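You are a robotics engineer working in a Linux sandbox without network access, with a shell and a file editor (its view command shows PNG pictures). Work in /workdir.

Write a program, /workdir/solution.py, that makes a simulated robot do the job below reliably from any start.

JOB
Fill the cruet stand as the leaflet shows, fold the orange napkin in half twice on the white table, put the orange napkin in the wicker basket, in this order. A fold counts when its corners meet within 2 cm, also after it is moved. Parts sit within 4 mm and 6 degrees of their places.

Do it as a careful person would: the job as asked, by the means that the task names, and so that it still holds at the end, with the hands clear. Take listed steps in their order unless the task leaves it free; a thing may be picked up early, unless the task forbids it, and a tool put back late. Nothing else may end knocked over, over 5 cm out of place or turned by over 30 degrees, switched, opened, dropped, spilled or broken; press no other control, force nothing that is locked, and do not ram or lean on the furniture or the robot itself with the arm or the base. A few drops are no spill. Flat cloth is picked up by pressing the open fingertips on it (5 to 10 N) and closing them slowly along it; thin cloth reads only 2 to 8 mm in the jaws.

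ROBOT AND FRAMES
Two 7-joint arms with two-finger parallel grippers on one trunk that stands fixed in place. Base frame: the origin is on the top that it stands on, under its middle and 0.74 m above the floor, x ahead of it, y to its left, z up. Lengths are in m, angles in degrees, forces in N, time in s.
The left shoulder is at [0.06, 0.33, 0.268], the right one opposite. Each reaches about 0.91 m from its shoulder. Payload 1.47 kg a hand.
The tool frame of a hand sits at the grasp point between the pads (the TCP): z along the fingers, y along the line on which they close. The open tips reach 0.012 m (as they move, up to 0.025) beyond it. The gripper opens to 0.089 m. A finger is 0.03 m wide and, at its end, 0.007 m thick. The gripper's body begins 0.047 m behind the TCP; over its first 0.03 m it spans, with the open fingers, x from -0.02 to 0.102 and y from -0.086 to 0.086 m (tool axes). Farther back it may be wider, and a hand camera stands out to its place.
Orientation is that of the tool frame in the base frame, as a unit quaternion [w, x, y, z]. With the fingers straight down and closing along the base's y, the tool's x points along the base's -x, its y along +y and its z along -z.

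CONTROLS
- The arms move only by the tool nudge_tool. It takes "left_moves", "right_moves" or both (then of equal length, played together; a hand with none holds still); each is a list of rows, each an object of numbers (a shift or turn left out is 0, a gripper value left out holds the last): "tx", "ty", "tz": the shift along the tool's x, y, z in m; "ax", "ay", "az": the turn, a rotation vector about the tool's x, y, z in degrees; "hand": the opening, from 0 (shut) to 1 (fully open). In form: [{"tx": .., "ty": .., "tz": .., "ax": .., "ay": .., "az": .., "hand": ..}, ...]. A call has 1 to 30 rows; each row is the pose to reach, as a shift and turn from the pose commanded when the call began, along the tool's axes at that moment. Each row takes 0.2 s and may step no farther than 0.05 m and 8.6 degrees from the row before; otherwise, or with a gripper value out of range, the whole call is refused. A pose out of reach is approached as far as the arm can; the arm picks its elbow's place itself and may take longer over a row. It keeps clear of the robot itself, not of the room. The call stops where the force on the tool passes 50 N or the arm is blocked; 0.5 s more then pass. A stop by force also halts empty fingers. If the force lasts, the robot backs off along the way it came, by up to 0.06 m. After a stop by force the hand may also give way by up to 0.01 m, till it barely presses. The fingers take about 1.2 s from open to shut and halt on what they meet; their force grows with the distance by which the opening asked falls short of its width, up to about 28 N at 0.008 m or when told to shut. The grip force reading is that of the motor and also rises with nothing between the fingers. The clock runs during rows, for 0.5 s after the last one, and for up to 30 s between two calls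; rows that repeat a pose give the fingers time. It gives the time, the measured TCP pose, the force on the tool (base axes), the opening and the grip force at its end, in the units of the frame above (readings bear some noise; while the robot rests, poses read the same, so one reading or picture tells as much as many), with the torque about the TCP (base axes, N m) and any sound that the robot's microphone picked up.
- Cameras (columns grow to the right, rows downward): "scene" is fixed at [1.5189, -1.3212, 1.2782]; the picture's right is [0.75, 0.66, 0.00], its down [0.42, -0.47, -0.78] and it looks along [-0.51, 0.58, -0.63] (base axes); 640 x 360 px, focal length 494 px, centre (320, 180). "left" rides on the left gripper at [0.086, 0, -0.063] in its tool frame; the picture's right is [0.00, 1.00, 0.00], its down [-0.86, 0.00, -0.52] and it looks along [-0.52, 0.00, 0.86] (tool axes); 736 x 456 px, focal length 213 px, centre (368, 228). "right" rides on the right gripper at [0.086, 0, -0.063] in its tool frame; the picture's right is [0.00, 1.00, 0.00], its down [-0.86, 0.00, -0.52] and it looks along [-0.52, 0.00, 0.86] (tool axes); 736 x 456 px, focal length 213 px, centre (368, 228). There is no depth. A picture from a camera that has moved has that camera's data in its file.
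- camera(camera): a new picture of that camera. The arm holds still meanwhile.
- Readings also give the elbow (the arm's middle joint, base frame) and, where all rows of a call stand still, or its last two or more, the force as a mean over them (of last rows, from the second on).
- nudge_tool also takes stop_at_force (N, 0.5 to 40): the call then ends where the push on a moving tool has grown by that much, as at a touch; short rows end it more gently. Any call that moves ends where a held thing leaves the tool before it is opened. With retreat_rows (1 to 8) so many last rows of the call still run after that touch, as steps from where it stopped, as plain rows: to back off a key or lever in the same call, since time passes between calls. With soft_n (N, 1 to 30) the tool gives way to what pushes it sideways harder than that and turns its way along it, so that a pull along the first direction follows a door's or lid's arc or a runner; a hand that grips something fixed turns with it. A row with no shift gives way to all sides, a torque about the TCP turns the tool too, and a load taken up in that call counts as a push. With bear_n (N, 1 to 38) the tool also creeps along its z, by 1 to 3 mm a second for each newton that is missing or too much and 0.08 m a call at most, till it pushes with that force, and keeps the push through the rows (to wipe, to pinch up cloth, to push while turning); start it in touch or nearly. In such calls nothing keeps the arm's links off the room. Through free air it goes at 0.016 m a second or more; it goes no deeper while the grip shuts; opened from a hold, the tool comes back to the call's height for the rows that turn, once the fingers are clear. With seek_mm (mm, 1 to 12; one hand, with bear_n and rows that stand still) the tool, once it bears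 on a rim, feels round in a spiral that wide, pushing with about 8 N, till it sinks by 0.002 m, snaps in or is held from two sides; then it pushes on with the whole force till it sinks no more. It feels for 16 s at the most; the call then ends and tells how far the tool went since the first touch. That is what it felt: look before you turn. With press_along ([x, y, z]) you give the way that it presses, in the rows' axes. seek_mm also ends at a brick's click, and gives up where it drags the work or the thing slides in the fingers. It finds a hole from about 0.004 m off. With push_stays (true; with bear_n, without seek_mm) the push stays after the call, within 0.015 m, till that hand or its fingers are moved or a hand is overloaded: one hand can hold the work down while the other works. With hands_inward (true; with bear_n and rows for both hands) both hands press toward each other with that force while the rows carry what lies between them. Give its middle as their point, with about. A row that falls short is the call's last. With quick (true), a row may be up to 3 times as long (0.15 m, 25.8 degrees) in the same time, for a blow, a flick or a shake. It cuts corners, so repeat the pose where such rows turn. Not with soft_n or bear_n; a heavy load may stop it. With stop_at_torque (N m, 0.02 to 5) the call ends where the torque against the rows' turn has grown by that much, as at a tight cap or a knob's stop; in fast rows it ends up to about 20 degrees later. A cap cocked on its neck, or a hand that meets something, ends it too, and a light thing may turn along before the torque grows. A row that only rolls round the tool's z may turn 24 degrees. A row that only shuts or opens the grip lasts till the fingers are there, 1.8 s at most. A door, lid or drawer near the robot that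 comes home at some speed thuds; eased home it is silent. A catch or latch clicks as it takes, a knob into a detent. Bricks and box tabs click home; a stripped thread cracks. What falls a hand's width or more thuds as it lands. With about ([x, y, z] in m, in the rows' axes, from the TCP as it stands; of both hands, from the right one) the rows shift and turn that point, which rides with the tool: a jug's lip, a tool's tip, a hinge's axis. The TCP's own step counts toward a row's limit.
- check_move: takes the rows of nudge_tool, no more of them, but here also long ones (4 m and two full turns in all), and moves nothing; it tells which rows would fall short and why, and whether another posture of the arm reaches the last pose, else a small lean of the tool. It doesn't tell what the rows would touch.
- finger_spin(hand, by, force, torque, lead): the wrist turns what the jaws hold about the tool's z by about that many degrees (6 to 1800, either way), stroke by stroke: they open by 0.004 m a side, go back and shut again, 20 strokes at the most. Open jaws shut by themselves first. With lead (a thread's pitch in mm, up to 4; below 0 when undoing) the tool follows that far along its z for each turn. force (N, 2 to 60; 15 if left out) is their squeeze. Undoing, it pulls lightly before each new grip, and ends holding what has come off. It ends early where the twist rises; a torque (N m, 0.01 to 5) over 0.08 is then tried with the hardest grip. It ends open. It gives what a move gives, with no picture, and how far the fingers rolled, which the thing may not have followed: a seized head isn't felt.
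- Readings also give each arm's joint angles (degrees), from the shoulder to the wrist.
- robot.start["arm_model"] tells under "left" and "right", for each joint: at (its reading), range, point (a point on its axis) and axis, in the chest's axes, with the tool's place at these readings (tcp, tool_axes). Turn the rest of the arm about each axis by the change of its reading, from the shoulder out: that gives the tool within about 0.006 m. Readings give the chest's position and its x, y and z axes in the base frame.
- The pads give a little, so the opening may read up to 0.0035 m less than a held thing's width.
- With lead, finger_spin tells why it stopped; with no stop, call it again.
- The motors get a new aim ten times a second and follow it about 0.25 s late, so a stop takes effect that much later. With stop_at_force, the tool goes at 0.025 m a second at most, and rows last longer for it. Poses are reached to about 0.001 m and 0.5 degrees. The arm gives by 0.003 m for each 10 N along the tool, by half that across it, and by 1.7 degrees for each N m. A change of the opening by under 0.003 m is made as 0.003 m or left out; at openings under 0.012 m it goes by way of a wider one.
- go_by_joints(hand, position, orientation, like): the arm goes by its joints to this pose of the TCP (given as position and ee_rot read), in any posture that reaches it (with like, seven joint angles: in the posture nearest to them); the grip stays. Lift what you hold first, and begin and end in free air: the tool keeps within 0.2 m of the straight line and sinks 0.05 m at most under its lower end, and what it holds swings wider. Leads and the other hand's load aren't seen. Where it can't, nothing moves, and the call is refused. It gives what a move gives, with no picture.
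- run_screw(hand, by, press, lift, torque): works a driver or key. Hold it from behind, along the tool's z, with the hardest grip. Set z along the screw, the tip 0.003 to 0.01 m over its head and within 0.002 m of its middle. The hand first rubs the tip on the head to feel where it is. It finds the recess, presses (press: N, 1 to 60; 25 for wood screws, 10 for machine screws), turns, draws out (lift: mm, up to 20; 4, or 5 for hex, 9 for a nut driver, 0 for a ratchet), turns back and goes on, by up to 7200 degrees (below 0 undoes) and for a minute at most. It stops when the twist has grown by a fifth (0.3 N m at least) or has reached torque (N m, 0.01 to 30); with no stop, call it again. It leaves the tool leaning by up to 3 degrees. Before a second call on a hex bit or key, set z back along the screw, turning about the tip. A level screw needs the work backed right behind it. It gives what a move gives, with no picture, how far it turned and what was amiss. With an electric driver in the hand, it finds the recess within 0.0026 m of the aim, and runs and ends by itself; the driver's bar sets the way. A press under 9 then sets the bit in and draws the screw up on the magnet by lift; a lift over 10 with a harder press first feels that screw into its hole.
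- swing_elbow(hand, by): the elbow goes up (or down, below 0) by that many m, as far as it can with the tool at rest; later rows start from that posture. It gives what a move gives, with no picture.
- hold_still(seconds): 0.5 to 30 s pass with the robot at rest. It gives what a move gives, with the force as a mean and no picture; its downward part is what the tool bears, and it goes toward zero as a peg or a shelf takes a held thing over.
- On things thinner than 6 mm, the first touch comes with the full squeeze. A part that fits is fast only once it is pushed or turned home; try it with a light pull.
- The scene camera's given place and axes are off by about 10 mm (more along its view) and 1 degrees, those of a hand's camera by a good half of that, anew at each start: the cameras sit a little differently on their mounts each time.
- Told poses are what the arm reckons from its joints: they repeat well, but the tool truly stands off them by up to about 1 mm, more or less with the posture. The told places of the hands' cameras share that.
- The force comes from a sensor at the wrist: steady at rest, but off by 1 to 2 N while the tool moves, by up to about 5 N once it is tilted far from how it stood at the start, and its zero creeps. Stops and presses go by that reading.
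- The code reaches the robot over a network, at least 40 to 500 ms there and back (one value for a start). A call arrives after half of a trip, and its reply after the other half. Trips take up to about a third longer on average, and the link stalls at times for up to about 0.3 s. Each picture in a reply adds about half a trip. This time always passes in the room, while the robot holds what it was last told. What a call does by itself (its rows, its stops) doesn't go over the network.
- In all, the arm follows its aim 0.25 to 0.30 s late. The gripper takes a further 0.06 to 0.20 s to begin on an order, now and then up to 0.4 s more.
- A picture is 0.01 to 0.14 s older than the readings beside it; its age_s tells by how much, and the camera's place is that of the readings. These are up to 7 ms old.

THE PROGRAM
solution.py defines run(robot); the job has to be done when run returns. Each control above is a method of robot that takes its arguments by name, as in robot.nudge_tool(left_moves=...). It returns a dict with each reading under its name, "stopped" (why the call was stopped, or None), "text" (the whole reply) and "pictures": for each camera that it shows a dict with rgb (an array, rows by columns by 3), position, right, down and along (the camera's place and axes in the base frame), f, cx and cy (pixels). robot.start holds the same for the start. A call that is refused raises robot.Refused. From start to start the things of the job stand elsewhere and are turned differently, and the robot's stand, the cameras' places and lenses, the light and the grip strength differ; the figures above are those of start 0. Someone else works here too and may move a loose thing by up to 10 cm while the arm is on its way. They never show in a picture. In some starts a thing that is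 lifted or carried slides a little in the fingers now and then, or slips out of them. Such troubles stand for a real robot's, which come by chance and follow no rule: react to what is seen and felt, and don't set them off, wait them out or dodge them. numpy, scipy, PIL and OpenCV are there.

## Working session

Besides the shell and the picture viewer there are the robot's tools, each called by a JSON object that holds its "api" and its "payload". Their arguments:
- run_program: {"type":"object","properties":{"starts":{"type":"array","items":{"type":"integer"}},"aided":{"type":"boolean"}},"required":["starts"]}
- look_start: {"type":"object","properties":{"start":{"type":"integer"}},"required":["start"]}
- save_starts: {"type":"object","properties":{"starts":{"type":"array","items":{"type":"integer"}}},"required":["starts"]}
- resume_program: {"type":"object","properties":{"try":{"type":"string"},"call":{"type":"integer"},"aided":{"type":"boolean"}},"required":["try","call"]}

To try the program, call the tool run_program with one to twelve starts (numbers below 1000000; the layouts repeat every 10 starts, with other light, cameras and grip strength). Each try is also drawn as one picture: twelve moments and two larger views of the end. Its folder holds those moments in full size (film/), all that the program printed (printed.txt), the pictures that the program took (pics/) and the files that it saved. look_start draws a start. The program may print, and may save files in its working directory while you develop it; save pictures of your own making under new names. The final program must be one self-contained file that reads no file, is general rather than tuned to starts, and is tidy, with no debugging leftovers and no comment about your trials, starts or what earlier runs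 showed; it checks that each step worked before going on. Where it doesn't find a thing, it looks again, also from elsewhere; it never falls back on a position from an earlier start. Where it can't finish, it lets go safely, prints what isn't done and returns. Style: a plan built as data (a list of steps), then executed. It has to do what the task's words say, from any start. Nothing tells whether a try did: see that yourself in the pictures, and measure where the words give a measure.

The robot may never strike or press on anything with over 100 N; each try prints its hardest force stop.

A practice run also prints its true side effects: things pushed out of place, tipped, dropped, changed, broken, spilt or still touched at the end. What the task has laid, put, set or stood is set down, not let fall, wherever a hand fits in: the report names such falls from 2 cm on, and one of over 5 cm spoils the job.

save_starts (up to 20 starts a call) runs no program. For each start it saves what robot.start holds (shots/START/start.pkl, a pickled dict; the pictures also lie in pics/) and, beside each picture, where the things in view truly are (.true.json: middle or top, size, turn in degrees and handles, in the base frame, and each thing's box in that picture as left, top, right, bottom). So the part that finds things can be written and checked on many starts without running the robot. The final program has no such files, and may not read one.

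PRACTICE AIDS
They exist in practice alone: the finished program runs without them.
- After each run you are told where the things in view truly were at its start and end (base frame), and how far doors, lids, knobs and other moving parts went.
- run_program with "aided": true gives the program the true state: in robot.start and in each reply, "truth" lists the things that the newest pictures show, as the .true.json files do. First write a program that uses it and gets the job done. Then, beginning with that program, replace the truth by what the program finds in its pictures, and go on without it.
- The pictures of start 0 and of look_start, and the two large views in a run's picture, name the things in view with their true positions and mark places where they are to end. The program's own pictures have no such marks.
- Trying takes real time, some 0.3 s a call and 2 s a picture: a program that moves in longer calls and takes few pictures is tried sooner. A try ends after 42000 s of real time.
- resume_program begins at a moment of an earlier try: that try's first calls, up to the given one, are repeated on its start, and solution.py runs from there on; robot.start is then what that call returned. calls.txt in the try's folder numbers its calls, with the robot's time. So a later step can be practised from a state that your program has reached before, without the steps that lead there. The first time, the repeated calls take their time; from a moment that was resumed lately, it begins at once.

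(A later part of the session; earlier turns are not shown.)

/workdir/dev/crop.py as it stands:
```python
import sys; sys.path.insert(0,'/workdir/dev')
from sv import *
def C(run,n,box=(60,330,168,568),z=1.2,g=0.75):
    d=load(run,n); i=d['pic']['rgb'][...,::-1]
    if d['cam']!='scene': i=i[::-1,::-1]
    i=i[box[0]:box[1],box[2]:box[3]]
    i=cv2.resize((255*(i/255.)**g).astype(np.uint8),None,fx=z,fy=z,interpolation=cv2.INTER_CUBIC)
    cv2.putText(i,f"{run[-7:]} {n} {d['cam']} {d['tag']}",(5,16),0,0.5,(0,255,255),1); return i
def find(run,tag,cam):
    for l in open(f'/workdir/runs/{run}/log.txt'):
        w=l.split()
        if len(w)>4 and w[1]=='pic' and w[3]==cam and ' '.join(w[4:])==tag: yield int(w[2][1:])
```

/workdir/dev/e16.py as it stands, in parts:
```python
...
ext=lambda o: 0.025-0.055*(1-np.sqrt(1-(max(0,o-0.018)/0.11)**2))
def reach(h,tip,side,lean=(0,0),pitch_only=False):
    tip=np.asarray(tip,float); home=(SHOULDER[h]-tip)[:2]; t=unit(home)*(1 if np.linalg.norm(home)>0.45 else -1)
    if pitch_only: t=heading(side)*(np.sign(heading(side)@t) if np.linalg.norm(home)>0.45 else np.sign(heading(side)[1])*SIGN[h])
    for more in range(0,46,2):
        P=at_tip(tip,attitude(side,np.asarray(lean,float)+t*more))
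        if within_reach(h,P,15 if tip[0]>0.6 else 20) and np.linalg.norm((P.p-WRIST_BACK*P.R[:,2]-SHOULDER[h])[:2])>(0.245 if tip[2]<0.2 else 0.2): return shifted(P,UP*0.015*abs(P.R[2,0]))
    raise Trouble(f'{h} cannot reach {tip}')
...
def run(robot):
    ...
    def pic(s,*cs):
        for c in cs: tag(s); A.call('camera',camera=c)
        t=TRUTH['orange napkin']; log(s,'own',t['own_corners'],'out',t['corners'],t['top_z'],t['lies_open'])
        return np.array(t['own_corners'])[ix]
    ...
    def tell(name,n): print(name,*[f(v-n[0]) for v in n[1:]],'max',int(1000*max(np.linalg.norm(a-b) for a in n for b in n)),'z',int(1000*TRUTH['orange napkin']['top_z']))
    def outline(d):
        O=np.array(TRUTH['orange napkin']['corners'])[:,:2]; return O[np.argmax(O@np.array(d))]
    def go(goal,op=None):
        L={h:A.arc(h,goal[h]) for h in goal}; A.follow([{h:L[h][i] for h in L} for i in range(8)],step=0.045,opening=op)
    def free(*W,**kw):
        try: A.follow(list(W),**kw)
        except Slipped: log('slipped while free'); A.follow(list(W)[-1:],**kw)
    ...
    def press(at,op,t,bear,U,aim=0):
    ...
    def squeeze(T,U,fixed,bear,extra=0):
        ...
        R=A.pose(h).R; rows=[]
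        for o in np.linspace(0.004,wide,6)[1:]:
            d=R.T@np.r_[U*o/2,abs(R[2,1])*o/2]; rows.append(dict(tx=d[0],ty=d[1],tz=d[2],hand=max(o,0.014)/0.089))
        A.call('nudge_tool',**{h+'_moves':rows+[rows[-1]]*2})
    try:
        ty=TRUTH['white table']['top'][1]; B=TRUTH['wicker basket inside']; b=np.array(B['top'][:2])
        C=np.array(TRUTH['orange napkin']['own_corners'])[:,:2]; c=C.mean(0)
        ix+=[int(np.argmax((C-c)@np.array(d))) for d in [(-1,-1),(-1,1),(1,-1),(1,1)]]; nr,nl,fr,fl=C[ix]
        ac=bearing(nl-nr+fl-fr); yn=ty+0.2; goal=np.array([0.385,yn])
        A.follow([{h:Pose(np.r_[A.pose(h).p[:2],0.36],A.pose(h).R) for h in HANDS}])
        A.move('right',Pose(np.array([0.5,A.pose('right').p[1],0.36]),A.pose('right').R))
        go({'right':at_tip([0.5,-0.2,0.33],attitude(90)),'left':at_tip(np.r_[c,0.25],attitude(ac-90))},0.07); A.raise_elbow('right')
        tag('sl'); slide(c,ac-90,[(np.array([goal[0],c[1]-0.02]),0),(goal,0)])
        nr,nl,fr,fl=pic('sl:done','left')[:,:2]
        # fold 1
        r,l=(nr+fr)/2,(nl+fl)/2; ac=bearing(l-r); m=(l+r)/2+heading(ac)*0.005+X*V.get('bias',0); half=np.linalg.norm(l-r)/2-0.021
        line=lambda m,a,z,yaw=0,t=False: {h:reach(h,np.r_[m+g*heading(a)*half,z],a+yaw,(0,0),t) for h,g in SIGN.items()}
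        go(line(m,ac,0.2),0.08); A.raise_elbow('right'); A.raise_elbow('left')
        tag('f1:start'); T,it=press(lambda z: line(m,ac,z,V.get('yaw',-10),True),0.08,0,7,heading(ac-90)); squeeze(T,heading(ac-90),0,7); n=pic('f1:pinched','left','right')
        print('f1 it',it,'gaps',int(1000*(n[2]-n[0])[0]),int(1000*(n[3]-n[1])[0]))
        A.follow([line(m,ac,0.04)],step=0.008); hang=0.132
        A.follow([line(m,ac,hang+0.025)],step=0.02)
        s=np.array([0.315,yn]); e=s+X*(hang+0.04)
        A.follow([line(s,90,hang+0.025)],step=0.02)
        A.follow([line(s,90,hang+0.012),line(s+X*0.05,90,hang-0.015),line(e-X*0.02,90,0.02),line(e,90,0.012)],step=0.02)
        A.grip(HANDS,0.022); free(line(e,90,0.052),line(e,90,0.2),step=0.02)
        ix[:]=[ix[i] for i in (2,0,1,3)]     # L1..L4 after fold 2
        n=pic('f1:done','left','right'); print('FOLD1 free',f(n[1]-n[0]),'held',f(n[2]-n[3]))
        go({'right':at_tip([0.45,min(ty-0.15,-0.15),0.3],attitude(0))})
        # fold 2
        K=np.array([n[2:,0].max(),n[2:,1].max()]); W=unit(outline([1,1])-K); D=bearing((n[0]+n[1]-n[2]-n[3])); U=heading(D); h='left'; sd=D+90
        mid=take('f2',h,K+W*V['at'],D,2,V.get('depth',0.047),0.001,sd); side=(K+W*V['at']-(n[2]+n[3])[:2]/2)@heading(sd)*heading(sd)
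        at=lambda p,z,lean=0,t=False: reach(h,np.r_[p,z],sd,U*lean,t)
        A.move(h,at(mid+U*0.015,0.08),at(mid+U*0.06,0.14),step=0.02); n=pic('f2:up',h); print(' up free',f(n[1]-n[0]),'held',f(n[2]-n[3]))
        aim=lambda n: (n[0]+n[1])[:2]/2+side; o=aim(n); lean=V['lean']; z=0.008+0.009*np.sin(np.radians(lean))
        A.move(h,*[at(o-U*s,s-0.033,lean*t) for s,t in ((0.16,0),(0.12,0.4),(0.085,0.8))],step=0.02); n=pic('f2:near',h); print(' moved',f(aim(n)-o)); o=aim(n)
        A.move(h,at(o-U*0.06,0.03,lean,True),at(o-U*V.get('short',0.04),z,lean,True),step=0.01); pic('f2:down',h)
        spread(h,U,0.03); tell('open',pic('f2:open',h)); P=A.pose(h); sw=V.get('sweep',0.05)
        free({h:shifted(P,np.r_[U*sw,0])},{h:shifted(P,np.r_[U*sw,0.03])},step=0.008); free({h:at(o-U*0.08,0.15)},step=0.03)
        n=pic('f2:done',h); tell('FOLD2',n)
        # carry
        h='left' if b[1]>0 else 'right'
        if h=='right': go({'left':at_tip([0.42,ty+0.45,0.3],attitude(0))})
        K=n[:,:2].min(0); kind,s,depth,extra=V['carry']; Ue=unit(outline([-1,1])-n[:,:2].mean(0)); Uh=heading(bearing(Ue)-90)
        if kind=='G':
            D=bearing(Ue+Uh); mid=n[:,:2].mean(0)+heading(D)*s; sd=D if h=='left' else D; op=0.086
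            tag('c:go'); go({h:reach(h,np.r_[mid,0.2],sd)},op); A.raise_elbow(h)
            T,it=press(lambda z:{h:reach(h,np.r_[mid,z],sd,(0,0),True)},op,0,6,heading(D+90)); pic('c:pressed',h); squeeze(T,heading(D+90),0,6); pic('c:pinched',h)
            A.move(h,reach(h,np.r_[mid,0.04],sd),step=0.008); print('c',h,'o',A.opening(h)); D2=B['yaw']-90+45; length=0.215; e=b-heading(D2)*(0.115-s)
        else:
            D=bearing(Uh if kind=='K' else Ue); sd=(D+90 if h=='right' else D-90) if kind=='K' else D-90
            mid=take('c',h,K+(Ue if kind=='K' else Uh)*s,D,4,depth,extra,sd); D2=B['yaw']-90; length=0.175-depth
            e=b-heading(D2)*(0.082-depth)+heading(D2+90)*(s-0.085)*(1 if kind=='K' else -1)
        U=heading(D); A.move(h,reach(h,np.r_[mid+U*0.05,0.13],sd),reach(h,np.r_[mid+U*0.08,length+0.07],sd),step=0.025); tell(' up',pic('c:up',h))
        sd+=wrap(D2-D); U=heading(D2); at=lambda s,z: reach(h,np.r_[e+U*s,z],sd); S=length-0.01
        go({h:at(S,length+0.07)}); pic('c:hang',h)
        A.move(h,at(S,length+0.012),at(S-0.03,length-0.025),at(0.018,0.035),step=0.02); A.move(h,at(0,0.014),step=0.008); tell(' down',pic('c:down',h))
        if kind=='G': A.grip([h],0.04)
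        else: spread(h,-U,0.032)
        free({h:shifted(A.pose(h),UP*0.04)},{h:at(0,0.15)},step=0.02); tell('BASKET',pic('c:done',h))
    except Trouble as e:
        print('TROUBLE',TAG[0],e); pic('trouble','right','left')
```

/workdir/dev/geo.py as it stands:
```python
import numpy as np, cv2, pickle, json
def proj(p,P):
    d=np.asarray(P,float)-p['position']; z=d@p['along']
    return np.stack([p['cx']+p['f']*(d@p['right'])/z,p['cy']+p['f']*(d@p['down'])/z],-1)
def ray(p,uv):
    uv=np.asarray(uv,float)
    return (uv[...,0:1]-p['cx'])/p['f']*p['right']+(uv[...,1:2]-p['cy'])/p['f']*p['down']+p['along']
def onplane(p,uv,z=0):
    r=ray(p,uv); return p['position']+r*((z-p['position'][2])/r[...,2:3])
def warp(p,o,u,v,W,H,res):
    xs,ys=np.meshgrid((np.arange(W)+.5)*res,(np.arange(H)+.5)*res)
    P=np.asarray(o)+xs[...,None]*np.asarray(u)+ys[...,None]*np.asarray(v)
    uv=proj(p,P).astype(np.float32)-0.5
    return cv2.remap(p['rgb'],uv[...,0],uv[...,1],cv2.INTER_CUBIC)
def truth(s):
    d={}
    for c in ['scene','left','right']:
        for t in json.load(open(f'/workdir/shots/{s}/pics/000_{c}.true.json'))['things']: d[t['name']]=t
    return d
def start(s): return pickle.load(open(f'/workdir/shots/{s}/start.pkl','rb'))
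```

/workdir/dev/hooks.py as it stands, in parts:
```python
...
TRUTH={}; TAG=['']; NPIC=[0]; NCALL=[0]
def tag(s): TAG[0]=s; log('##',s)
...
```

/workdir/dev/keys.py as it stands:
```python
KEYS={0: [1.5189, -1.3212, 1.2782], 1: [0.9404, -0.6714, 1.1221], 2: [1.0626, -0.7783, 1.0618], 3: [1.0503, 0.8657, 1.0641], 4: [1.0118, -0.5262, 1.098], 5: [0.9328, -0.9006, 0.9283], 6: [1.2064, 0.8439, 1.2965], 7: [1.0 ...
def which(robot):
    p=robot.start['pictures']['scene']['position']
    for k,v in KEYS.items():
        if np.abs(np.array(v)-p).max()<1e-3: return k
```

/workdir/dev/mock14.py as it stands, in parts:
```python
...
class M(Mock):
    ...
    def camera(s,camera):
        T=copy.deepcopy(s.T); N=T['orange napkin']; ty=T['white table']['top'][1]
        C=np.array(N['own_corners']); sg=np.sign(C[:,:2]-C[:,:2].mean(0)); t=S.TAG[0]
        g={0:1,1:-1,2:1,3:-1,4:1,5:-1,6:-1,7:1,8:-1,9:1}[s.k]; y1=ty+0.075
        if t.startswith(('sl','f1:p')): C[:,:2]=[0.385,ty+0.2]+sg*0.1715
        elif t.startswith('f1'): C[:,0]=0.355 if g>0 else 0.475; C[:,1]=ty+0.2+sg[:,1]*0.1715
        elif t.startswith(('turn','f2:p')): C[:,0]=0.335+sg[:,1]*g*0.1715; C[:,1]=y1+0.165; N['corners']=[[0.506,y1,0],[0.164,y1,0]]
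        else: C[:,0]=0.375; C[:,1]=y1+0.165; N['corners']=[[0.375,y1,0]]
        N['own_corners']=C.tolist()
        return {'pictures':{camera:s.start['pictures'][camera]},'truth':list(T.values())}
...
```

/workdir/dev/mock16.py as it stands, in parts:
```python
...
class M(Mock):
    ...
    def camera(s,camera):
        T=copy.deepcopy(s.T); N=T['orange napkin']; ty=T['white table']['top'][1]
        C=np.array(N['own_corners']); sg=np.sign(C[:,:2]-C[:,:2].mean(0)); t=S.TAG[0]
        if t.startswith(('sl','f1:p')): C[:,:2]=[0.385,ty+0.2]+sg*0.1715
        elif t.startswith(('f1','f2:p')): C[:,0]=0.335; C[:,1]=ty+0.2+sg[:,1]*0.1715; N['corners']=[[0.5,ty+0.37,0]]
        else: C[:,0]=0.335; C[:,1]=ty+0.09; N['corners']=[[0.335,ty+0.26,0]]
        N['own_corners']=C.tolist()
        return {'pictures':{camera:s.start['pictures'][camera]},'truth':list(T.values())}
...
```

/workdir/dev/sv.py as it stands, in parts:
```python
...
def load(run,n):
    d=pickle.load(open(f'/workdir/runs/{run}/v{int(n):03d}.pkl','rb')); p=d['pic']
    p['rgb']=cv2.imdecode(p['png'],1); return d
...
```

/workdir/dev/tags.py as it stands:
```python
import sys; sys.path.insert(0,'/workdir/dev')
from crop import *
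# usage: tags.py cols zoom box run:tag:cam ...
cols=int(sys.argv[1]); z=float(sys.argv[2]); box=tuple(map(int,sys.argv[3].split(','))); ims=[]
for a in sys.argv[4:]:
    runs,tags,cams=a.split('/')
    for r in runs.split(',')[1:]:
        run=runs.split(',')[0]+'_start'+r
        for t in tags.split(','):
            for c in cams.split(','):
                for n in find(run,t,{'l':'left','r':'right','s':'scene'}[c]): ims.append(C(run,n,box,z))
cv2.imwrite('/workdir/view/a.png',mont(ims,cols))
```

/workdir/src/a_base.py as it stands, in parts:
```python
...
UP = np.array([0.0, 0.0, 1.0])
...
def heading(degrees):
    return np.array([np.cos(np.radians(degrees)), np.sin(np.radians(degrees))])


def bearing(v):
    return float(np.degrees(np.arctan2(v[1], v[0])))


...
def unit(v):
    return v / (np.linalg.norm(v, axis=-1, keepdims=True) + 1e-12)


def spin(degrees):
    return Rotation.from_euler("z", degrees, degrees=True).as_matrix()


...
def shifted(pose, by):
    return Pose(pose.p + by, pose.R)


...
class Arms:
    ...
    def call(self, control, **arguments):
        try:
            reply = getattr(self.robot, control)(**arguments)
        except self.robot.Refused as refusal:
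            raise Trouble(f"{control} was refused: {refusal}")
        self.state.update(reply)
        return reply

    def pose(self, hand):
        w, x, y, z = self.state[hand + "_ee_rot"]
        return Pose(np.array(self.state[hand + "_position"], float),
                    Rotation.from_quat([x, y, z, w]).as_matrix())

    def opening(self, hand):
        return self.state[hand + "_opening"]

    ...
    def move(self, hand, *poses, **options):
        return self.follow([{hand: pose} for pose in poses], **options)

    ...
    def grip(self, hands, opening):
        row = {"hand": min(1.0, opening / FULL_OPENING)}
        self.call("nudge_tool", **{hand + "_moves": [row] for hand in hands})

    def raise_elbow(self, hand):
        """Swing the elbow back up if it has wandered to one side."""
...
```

View /workdir/view/a.png

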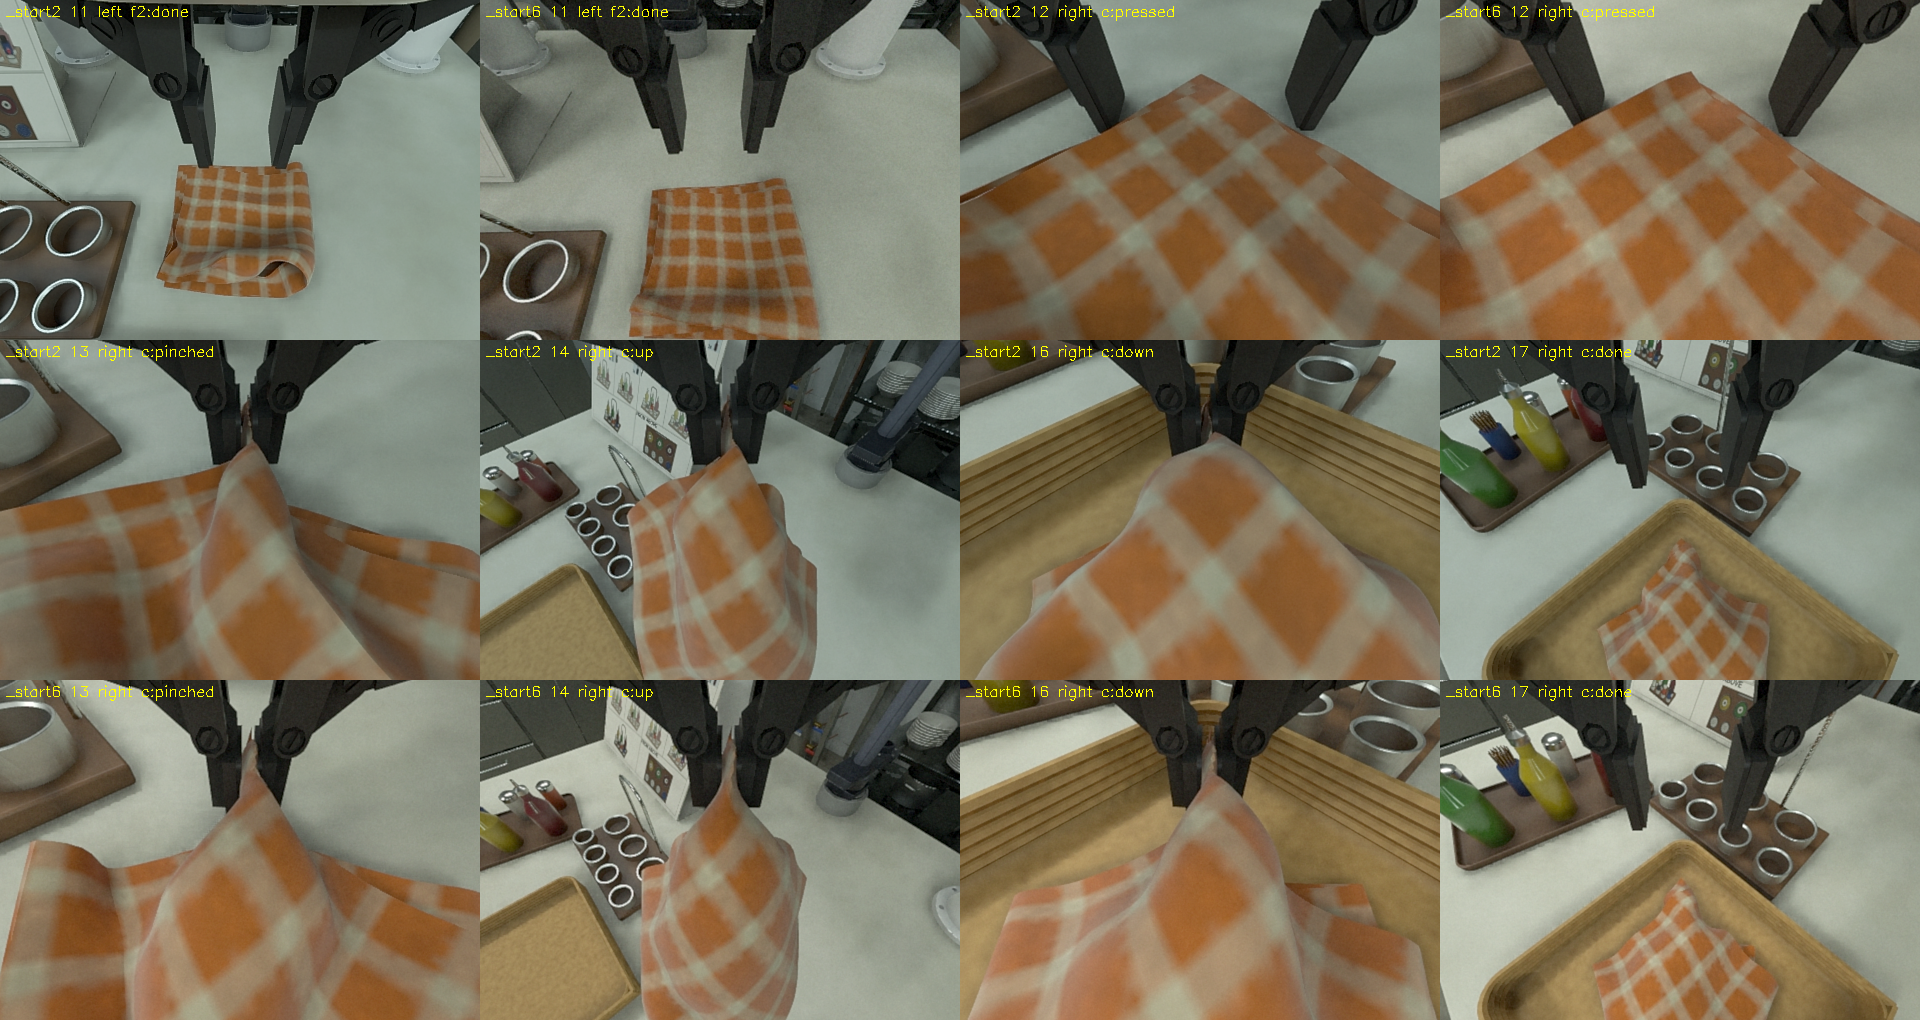

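```bash
cd /workdir; for r in 020_start12 017_start2 020_start2 017_start12 020_start8; do echo "== $r"; grep -E "^sl:done" runs/$r/log.txt | cut -c1-115;  awk '/## f1:start/{p=1} /## f1:pinched/{p=0} p' runs/$r/log.txt | grep -E "level|bear" | tail -4 | sed -e 's/ J\[[^]]*\]//g' -e 's/, /,/g' -e "s/{'bear_n[^}]*}//" | cut -c1-190;  grep -E "^f1:pinched" runs/$r/log.txt | cut -c1-115; done; python dev/tags.py 4 2 110,240,270,470 020,12,2/f1:pinched/r 017,2,12/f1:pinched/r
```

```text
== 020_start12
sl:done own [[0.556, -0.096, 0.001], [0.552, 0.246, 0.001], [0.215, 0.252, 0.001], [0.214, -0.092, 0.001]] out [[0.
level [0.38,0.33] [0.16,-0.16] [-0.009,-0.0089]
17 39.6 nudge_  L4 [0.3865,0.2329,0.0161] F[-0.3,1.0,7.0] o0.0808 g2.8 R4 [0.3884,-0.0672,0.0162] F[-0.9,-0.8,7.3] o0.0808 g2.5  
level [0.2,0.31] [-0.18,-0.16] [-0.0088,-0.0089]
18 51.4 nudge_  L19 [0.3869,0.2324,0.0255] F[-1.4,-0.6,7.2] o0.0027 g12.0 R19 [0.3889,-0.0662,0.0256] F[-0.6,-0.2,9.0] o0.002 g28.0  
f1:pinched own [[0.515, -0.094, 0.001], [0.515, 0.25, 0.001], [0.255, 0.251, 0.001], [0.239, -0.092, 0.001]] out [[
== 017_start2
sl:done own [[0.553, -0.096, 0.001], [0.551, 0.246, 0.001], [0.215, 0.255, 0.001], [0.211, -0.089, 0.001]] out [[0.
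level [0.21,0.42] [0.01,0.09] [-0.0083,-0.0081]
18 42.6 nudge_  L4 [0.3848,0.2346,0.0169] F[0.3,1.2,6.4] o0.0809 g2.3 R4 [0.3836,-0.0661,0.0167] F[-1.0,-0.3,6.6] o0.0809 g2.1  
level [0.21,-0.32] [0.01,-0.16] [-0.0083,-0.0081]
19 58.2 nudge_  L19 [0.3848,0.2338,0.0263] F[-1.1,-1.4,7.0] o0.0029 g7.7 R19 [0.3837,-0.0648,0.0272] F[-0.6,1.0,7.2] o0.0084 g25.8  
f1:pinched own [[0.51, -0.092, 0.001], [0.51, 0.252, 0.001], [0.253, 0.253, 0.001], [0.242, -0.09, 0.001]] out [[0.
== 020_start2
sl:done own [[0.554, -0.097, 0.001], [0.551, 0.246, 0.001], [0.215, 0.253, 0.001], [0.212, -0.09, 0.001]] out [[0.2
level [0.37,0.27] [0.0,0.16] [-0.0084,-0.008]
17 39.4 nudge_  L4 [0.3844,0.233,0.0169] F[-0.4,0.9,7.1] o0.0809 g2.5 R4 [0.3839,-0.0671,0.0166] F[-0.9,-1.4,7.4] o0.0809 g2.2  
level [0.26,0.29] [0.0,0.16] [-0.0084,-0.0081]
18 50.8 nudge_  L19 [0.385,0.2327,0.0262] F[0.0,0.2,9.5] o0.0024 g27.9 R19 [0.3839,-0.0659,0.026] F[-0.8,0.1,7.7] o0.0029 g10.6  
f1:pinched own [[0.511, -0.093, 0.001], [0.511, 0.251, 0.001], [0.254, 0.245, 0.001], [0.26, -0.096, 0.001]] out [[
== 017_start12
sl:done own [[0.562, -0.091, 0.001], [0.549, 0.252, 0.001], [0.213, 0.248, 0.001], [0.22, -0.095, 0.001]] out [[0.2
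level [0.39,0.03] [0.16,-0.18] [-0.0087,-0.0089]
19 42.5 nudge_  L4 [0.3831,0.234,0.0161] F[-0.2,0.2,7.2] o0.0808 g2.0 R4 [0.3917,-0.0663,0.0163] F[-0.5,0.0,6.1] o0.0808 g1.8  
level [-0.06,0.13] [-0.02,-0.18] [-0.0087,-0.0089]
20 55.3 nudge_  L19 [0.383,0.2336,0.0254] F[-0.6,0.4,6.8] o0.0025 g27.9 R19 [0.3918,-0.0659,0.0257] F[-1.1,0.6,7.2] o0.0025 g27.8  
f1:pinched own [[0.521, -0.089, 0.001], [0.511, 0.255, 0.001], [0.252, 0.242, 0.001], [0.267, -0.096, 0.001]] out [
== 020_start8
sl:done own [[0.556, -0.097, 0.001], [0.554, 0.245, 0.001], [0.218, 0.253, 0.001], [0.214, -0.091, 0.001]] out [[0.
level [0.36,-0.31] [0.14,-0.17] [-0.0086,-0.0085]
19 45.3 nudge_  L4 [0.388,0.233,0.0164] F[-0.3,-0.8,6.8] o0.0813 g2.7 R4 [0.386,-0.0674,0.0165] F[-0.1,-0.1,6.3] o0.0807 g1.5  
level [0.03,-0.08] [0.01,-0.33] [-0.0085,-0.0086]
20 56.4 nudge_  L19 [0.3878,0.2326,0.026] F[-1.1,0.4,7.1] o0.0027 g25.4 R19 [0.3863,-0.0677,0.026] F[0.0,0.4,6.1] o0.0027 g6.6  
f1:pinched own [[0.515, -0.096, 0.001], [0.517, 0.248, 0.001], [0.255, 0.247, 0.001], [0.259, -0.095, 0.001]] out [
```

View /workdir/view/a.png

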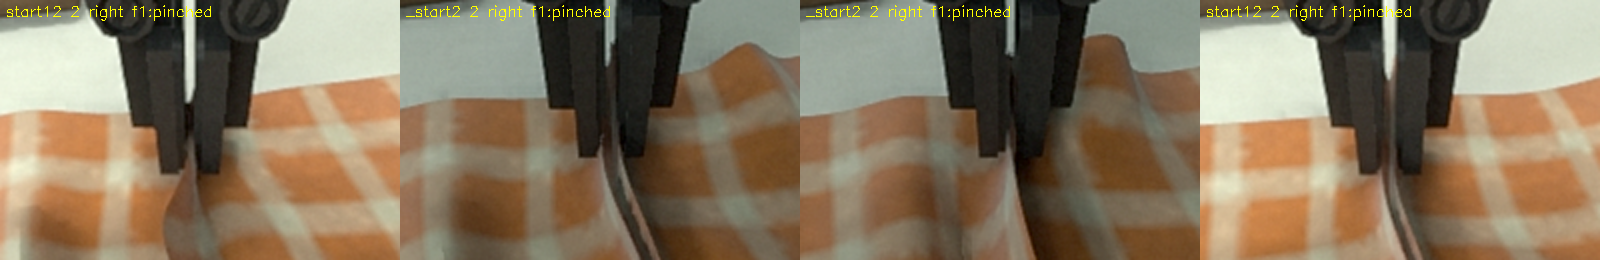

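```bash
cd /workdir; python - <<'E'
import pickle,glob
for s in (3,0,4):
    last=None
    for fn in sorted(glob.glob(f'runs/020_start{s}/v*.pkl')):
        d=pickle.load(open(fn,'rb')); T={t['name']:t for t in d['truth']}
        if 'cruet stand' in T:
            m=T['cruet stand']['middle'][:2]
            if m!=last: print(s,d['tag'],m); last=m
E
awk '/## f2:near/{p=1} /## f2:done/{p=0} p' runs/020_start3/log.txt | grep -E "nudge|own" | sed -e 's/, /,/g' | cut -c1-150; cat dev/collide.py | head -20 | cut -c1-220
```

```text
f2:near own [[0.362,0.202,0.001],[0.377,0.319,0.055],[0.365,0.31,0.065],[0.359,0.2,0.002]] out [[0.351,0.377,0.017],[0.359,0.2,0.002],[0.512,0.213,0.0
45 93.8 nudge_  L7 [0.4413,0.2425,0.0324] F[0.2,0.3,1.3] o0.0047 g27.6 J[6.2,8.0,6.6,145.4,-3.0,26.8,16.4]  
## f2:down
46 pic v009 left f2:down
f2:down own [[0.361,0.2,0.001],[0.374,0.273,0.01],[0.364,0.263,0.021],[0.358,0.197,0.002]] out [[0.351,0.369,0.005],[0.358,0.197,0.002],[0.511,0.209,0
47 96.0 nudge_  L7 [0.4417,0.2276,0.0326] F[0.3,0.1,0.1] o0.0296 g0.1 J[7.5,8.7,7.3,144.5,-3.4,27.1,18.4]  
f2:open own [[0.361,0.2,0.001],[0.366,0.209,0.014],[0.363,0.203,0.007],[0.358,0.197,0.002]] out [[0.351,0.369,0.004],[0.358,0.197,0.002],[0.511,0.209,
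49 99.0 nudge_  L11 [0.4418,0.1779,0.0625] F[0.3,0.0,0.2] o0.0296 g0.1 J[11.7,6.2,10.0,140.7,-2.7,33.4,24.6]  
50 100.8 nudge_  L6 [0.4411,0.2828,0.1752] F[0.5,0.0,0.2] o0.0296 g0.2 J[4.6,-12.6,2.4,139.5,0.8,53.1,7.7]  
import numpy as np
from scipy.spatial.transform import Rotation as Rot
from scipy.spatial import cKDTree
def box(x,y,z,s=0.008):
    g=[np.linspace(a,b,max(2,int((b-a)/s)+1)) for a,b in (x,y,z)]
    P=np.stack(np.meshgrid(*g),-1).reshape(-1,3)
    return P[sum(np.isclose(P[:,i],v) for i,r in enumerate((x,y,z)) for v in r)>0]
def cyl(r,z0,z1,c=(0,0),s=0.008):
    a=np.linspace(0,2*np.pi,max(8,int(2*np.pi*r/s)),endpoint=False); z=np.linspace(z0,z1,max(2,int(abs(z1-z0)/s)+1))
    return np.array([(c[0]+r*np.cos(t),c[1]+r*np.sin(t),h) for t in a for h in z])
BODY=np.vstack([box((-.056,0),(-.03,.03),(-.122,-.087)),box((.075,.11),(-.024,.024),(-.09,-.047)),box((0,.08),(-.02,.02),(-.11,-.08)),cyl(.04,-.25,-.08)])
def hand(o):
    e=0.025-0.055*(1-np.sqrt(1-(max(0,o-0.018)/0.11)**2)); w=0.052+0.38*o; P=[BODY]
    for g in (1,-1):
        P+=[box((-.015,.015),sorted((g*o/2,g*(o/2+.008))),(e-.03,e)),box((-.015,.015),sorted((g*o/2,g*(o/2+.018))),(e-.06,e-.03)),box((-.02,.02),sorted((g*.02,g*w)),(-.085,-.047))]
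    return np.vstack(P)
def world(T,filled=True):
    ty=T['white table']['top'][1]; s=T['cruet stand']; B=T['wicker basket inside']; O={}
    R=Rot.from_euler('z',s['yaw'],degrees=True); c=np.r_[s['centre'][:2],0]; st=[box((-.068,.068),(-.11,.11),(0.011,0.012)),box((-.065,-.061),(-.036,.036),(0,.163))]
    for k in (-1,0,1): st+=[cyl(r,a,b,(-.0236,.072*k)) for r,a,b in ((.0225,.012,.074),(.016,.075,.086),(.0105,.086,.12),(.003,.12,.14))]Traceback (most recent call last):
  File "<stdin>", line 7, in <module>
KeyError: 'middle'
```

```bash
cd /workdir; python - <<'E'
import pickle,glob
for s in (3,0,7,12,4):
    last=None
    for fn in sorted(glob.glob(f'runs/020_start{s}/v*.pkl')):
        d=pickle.load(open(fn,'rb')); T={t['name']:t for t in d['truth']}
        if 'cruet stand' in T:
            m=T['cruet stand']['centre'][:2]
            if m!=last: print(s,d['tag'],m,end='; '); last=m
    print()
E
```

```text
3 sl:done [0.466, 0.052]; 3 f2:done [0.466, 0.046]; 
0 sl:done [0.485, -0.145]; 0 f2:done [0.486, -0.152]; 
7 sl:done [0.485, -0.145]; 7 f2:done [0.486, -0.154]; 
12 sl:done [0.485, -0.249]; 12 f2:done [0.486, -0.258]; 
4 sl:done [0.485, 0.005]; 
```

```bash
cd /workdir; python - <<'E'
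import sys; sys.path.insert(0,'dev')
from geo import *
for k in (0,3):
    T=truth(k); print({a:b for a,b in T['cruet stand'].items() if a!='box'})
print([ (n,list(t.keys())) for n,t in T.items() if 'oil' in n or 'basket' in n or 'place' in n])
E
sed -n 20,33p dev/collide.py | cut -c1-250; grep -n "yaw" dev/e5.py | cut -c1-200
```

```text
{'name': 'cruet stand', 'centre': [0.485, -0.145, 0.082], 'size': [0.22, 0.136, 0.163], 'yaw': 90.0, 'tilt': 0, 'foot_top_z': [0.0, 0.163]}
{'name': 'cruet stand', 'centre': [0.466, 0.052, 0.082], 'size': [0.22, 0.136, 0.163], 'yaw': 91.0, 'tilt': 0, 'foot_top_z': [0.0, 0.163]}
[('table oil bottle', ['name', 'centre', 'size', 'yaw', 'tilt', 'foot_top_z', 'box']), ('wicker basket inside', ['name', 'top', 'size', 'yaw'])]
    for k in (-1,0,1): st+=[cyl(r,a,b,(-.0236,.072*k)) for r,a,b in ((.0225,.012,.074),(.016,.075,.086),(.0105,.086,.12),(.003,.12,.14))]
    for k in (-1.5,-.5,.5,1.5): st+=[cyl(.016,.012,.078,(.0424,.056*k))]
    O['stand']=R.apply(np.vstack(st))+c
    rim=np.vstack([box((-.12,.12),sorted((g*.114,g*.12)),(0,.038),.005) for g in (1,-1)]); rim=np.vstack([rim,rim[:,[1,0,2]]])
    O['basket']=Rot.from_euler('z',B['yaw'],degrees=True).apply(rim)+np.r_[B['top'][:2],0]
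    O['green']=box((0,.85),(ty+.6,ty+.7),(.1,.125)); O['base']=cyl(.07,0,.33,(.06,.33))
    return {n:cKDTree(p) for n,p in O.items()}
def gaps(st,Wd):
    P={}; out={}
    for h in ('left','right'):
        w,x,y,z=st[h+'_ee_rot']; P[h]=Rot.from_quat([x,y,z,w]).apply(hand(st[h+'_opening']))+st[h+'_position']
        for n,t in Wd.items(): out[h[0]+'-'+n]=t.query(P[h],distance_upper_bound=0.03)[0].min()
    out['hands']=cKDTree(P['left']).query(P['right'],distance_upper_bound=0.03)[0].min()
    return out
40:        S=TRUTH['cruet stand']; Rs=spin(S['yaw']-90); ring=np.r_[S['centre'][:2],0]+Rs@[RINGS[i][0],RINGS[i][1],0]
41:        turn=spin(S['yaw']-90-side); off=G.p-foot
```

```bash
cd /workdir
sed -i "s/R=Rot.from_euler('z',s\['yaw'\],degrees=True)/R=Rot.from_euler('z',s['yaw']-90,degrees=True)/" dev/collide.py
python - <<'E'
s=open('dev/e16.py').read()
s=s.replace("yn=ty+0.2;","yn=ty+0.235;").replace("s=np.array([0.315,yn])","s=np.array([0.305,yn])").replace("V.get('yaw',-10)","V.get('yaw',-8)").replace("V.get('sweep',0.05)","V.get('sweep',0.005)").replace("V['lean']","V.get('lean',0)")
a=s.index("        K=n[:,:2].min(0); kind"); b=s.index("    except Trouble as e:")
s=s[:a]+'''        s,op,mode=V['carry']; Ue=unit(outline([-1,1])-n[:,:2].mean(0)); D=bearing(Ue)-45; mid=n[:,:2].mean(0)+heading(D)*s
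        tag('c:go'); go({h:reach(h,np.r_[mid,0.2],D)},op); A.raise_elbow(h)
        T,it=press(lambda z:{h:reach(h,np.r_[mid,z],D,(0,0),True)},op,0,V.get('bear',6),heading(D+90)); pic('c:pressed',h); squeeze(T,heading(D+90),0,V.get('bear',6)); pic('c:pinched',h)
        A.move(h,reach(h,np.r_[mid,0.04],D),step=0.008); print('c',h,'it',it,'o',A.opening(h)); length=0.24-s; U=heading(D)
        A.move(h,reach(h,np.r_[mid+U*0.05,0.13],D),reach(h,np.r_[mid+U*0.08,length+0.06],D),step=0.025); tell(' up',pic('c:up',h))
        D=B['yaw']-45; U=heading(D); e=b-U*(0.12-s); at=lambda s,z,t=False: reach(h,np.r_[e+U*s,z],D,(0,0),t); S=length
        go({h:at(S,length+0.06)}); pic('c:hang',h)
        A.move(h,at(S,length-0.01),at(S-0.04,length-0.05),at(0.025,0.035),step=0.02); A.move(h,at(0,0.016,True),step=0.008); pic('c:down',h)
        if mode=='air': A.grip([h],0.05)
        else:
            A.call('nudge_tool',**{h+'_moves':[{}]*6},bear_n=4,push_stays=True); wide=op if mode=='press' else 0.05
            rows=[{'hand':o/0.089,'tz':0.025-ext(o)} for o in np.arange(0.014,wide,0.006)]
            A.call('nudge_tool',**{h+'_moves':rows+[rows[-1]]*2},bear_n=4)
        free({h:shifted(A.pose(h),UP*0.04)},{h:at(0,0.15)},step=0.02); n=pic('c:done',h); tell('BASKET',n); print(' open',TRUTH['orange napkin']['lies_open'])
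        e=n[:,:2].mean(0)+U*0.02; A.move(h,at(0,0.07,True),opening=0.0); A.move(h,at(0,0.016,True),step=0.01)
        A.call('nudge_tool',**{h+'_moves':[{}]*6},bear_n=5); free({h:shifted(A.pose(h),UP*0.04)},{h:at(0,0.15)},step=0.02); tell('PATTED',pic('c:patted',h))
'''+s[b:]
open('dev/e17.py','w').write(s)
m=open('dev/mock16.py').read().replace("ty+0.2]","ty+0.235]").replace("ty+0.2+","ty+0.235+").replace("ty+0.37","ty+0.405").replace("C[:,0]=0.335","C[:,0]=0.35").replace("else: C[:,0]=0.35; C[:,1]=ty+0.09; N['corners']=[[0.335,ty+0.26,0]]","elif t.startswith('c:d'): C[:,:2]=np.array(T['wicker basket inside']['top'][:2])-0.082\n        else: C[:,0]=0.35; C[:,1]=ty+0.06; N['corners']=[[0.35,ty+0.23,0]]")
open('dev/mock16.py','w').write(m)
E
cat > dev/v17.py <<'E'
VARIANTS={0:dict(at=.085,depth=.043,carry=(.026,.086,'press')),1:dict(at=.085,depth=.043,carry=(.035,.086,'press')),2:dict(at=.085,depth=.043,carry=(.045,.086,'press')),
3:dict(at=.085,depth=.04,carry=(.06,.08,'press')),4:dict(at=.085,depth=.04,carry=(.035,.086,'air')),5:dict(at=.085,depth=.04,carry=(.045,.086,'air')),
6:dict(at=.085,depth=.047,carry=(.06,.08,'air')),7:dict(at=.085,depth=.047,carry=(.026,.086,'half')),8:dict(at=.085,depth=.047,carry=(.035,.086,'half')),
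9:dict(at=.095,depth=.043,carry=(.08,.086,'press')),10:dict(at=.075,depth=.043,carry=(.045,.065,'press')),12:dict(at=.085,depth=.037,bear=9,carry=(.026,.086,'air'))}
E
cat src/a_base.py dev/keys.py dev/hooks.py dev/v17.py dev/e17.py > solution.py; python dev/mock16.py 2>&1 | tail -20
```

```text
0 [] {'c:down l-basket': 3}
1 [] {'c:down l-basket': 8}
2 [] {'c:down r-basket': 12}
3 [] {'c:patted J7left': -168}
4 [] {'c:patted J7left': -169}
5 [] {'c:done r-basket': 14}
6 [] {}
7 [] {'c:down r-basket': 10}
8 [] {'c:done r-basket': 12}
9 [] {}
10 [] {}
12 [] {'c:down r-basket': 12}
```

```bash
cd /workdir; sed -i 's/e=b-U\*(0.12-s)/e=b-U*(0.112-s)/' dev/e17.py; cat src/a_base.py dev/keys.py dev/hooks.py dev/v17.py dev/e17.py > solution.py; python dev/mock16.py 2>&1 | tail -12 | tr '\n' ' '
```

```text
0 [] {'c:down l-basket': 8} 1 [] {'c:down l-basket': 11} 2 [] {} 3 [] {'c:patted J7left': -168} 4 [] {'c:patted J7left': -169} 5 [] {'c:done r-basket': 14} 6 [] {} 7 [] {'c:down r-basket': 14} 8 [] {'c:done r-basket': 12} 9 [] {} 10 [] {} 12 [] {} 
```

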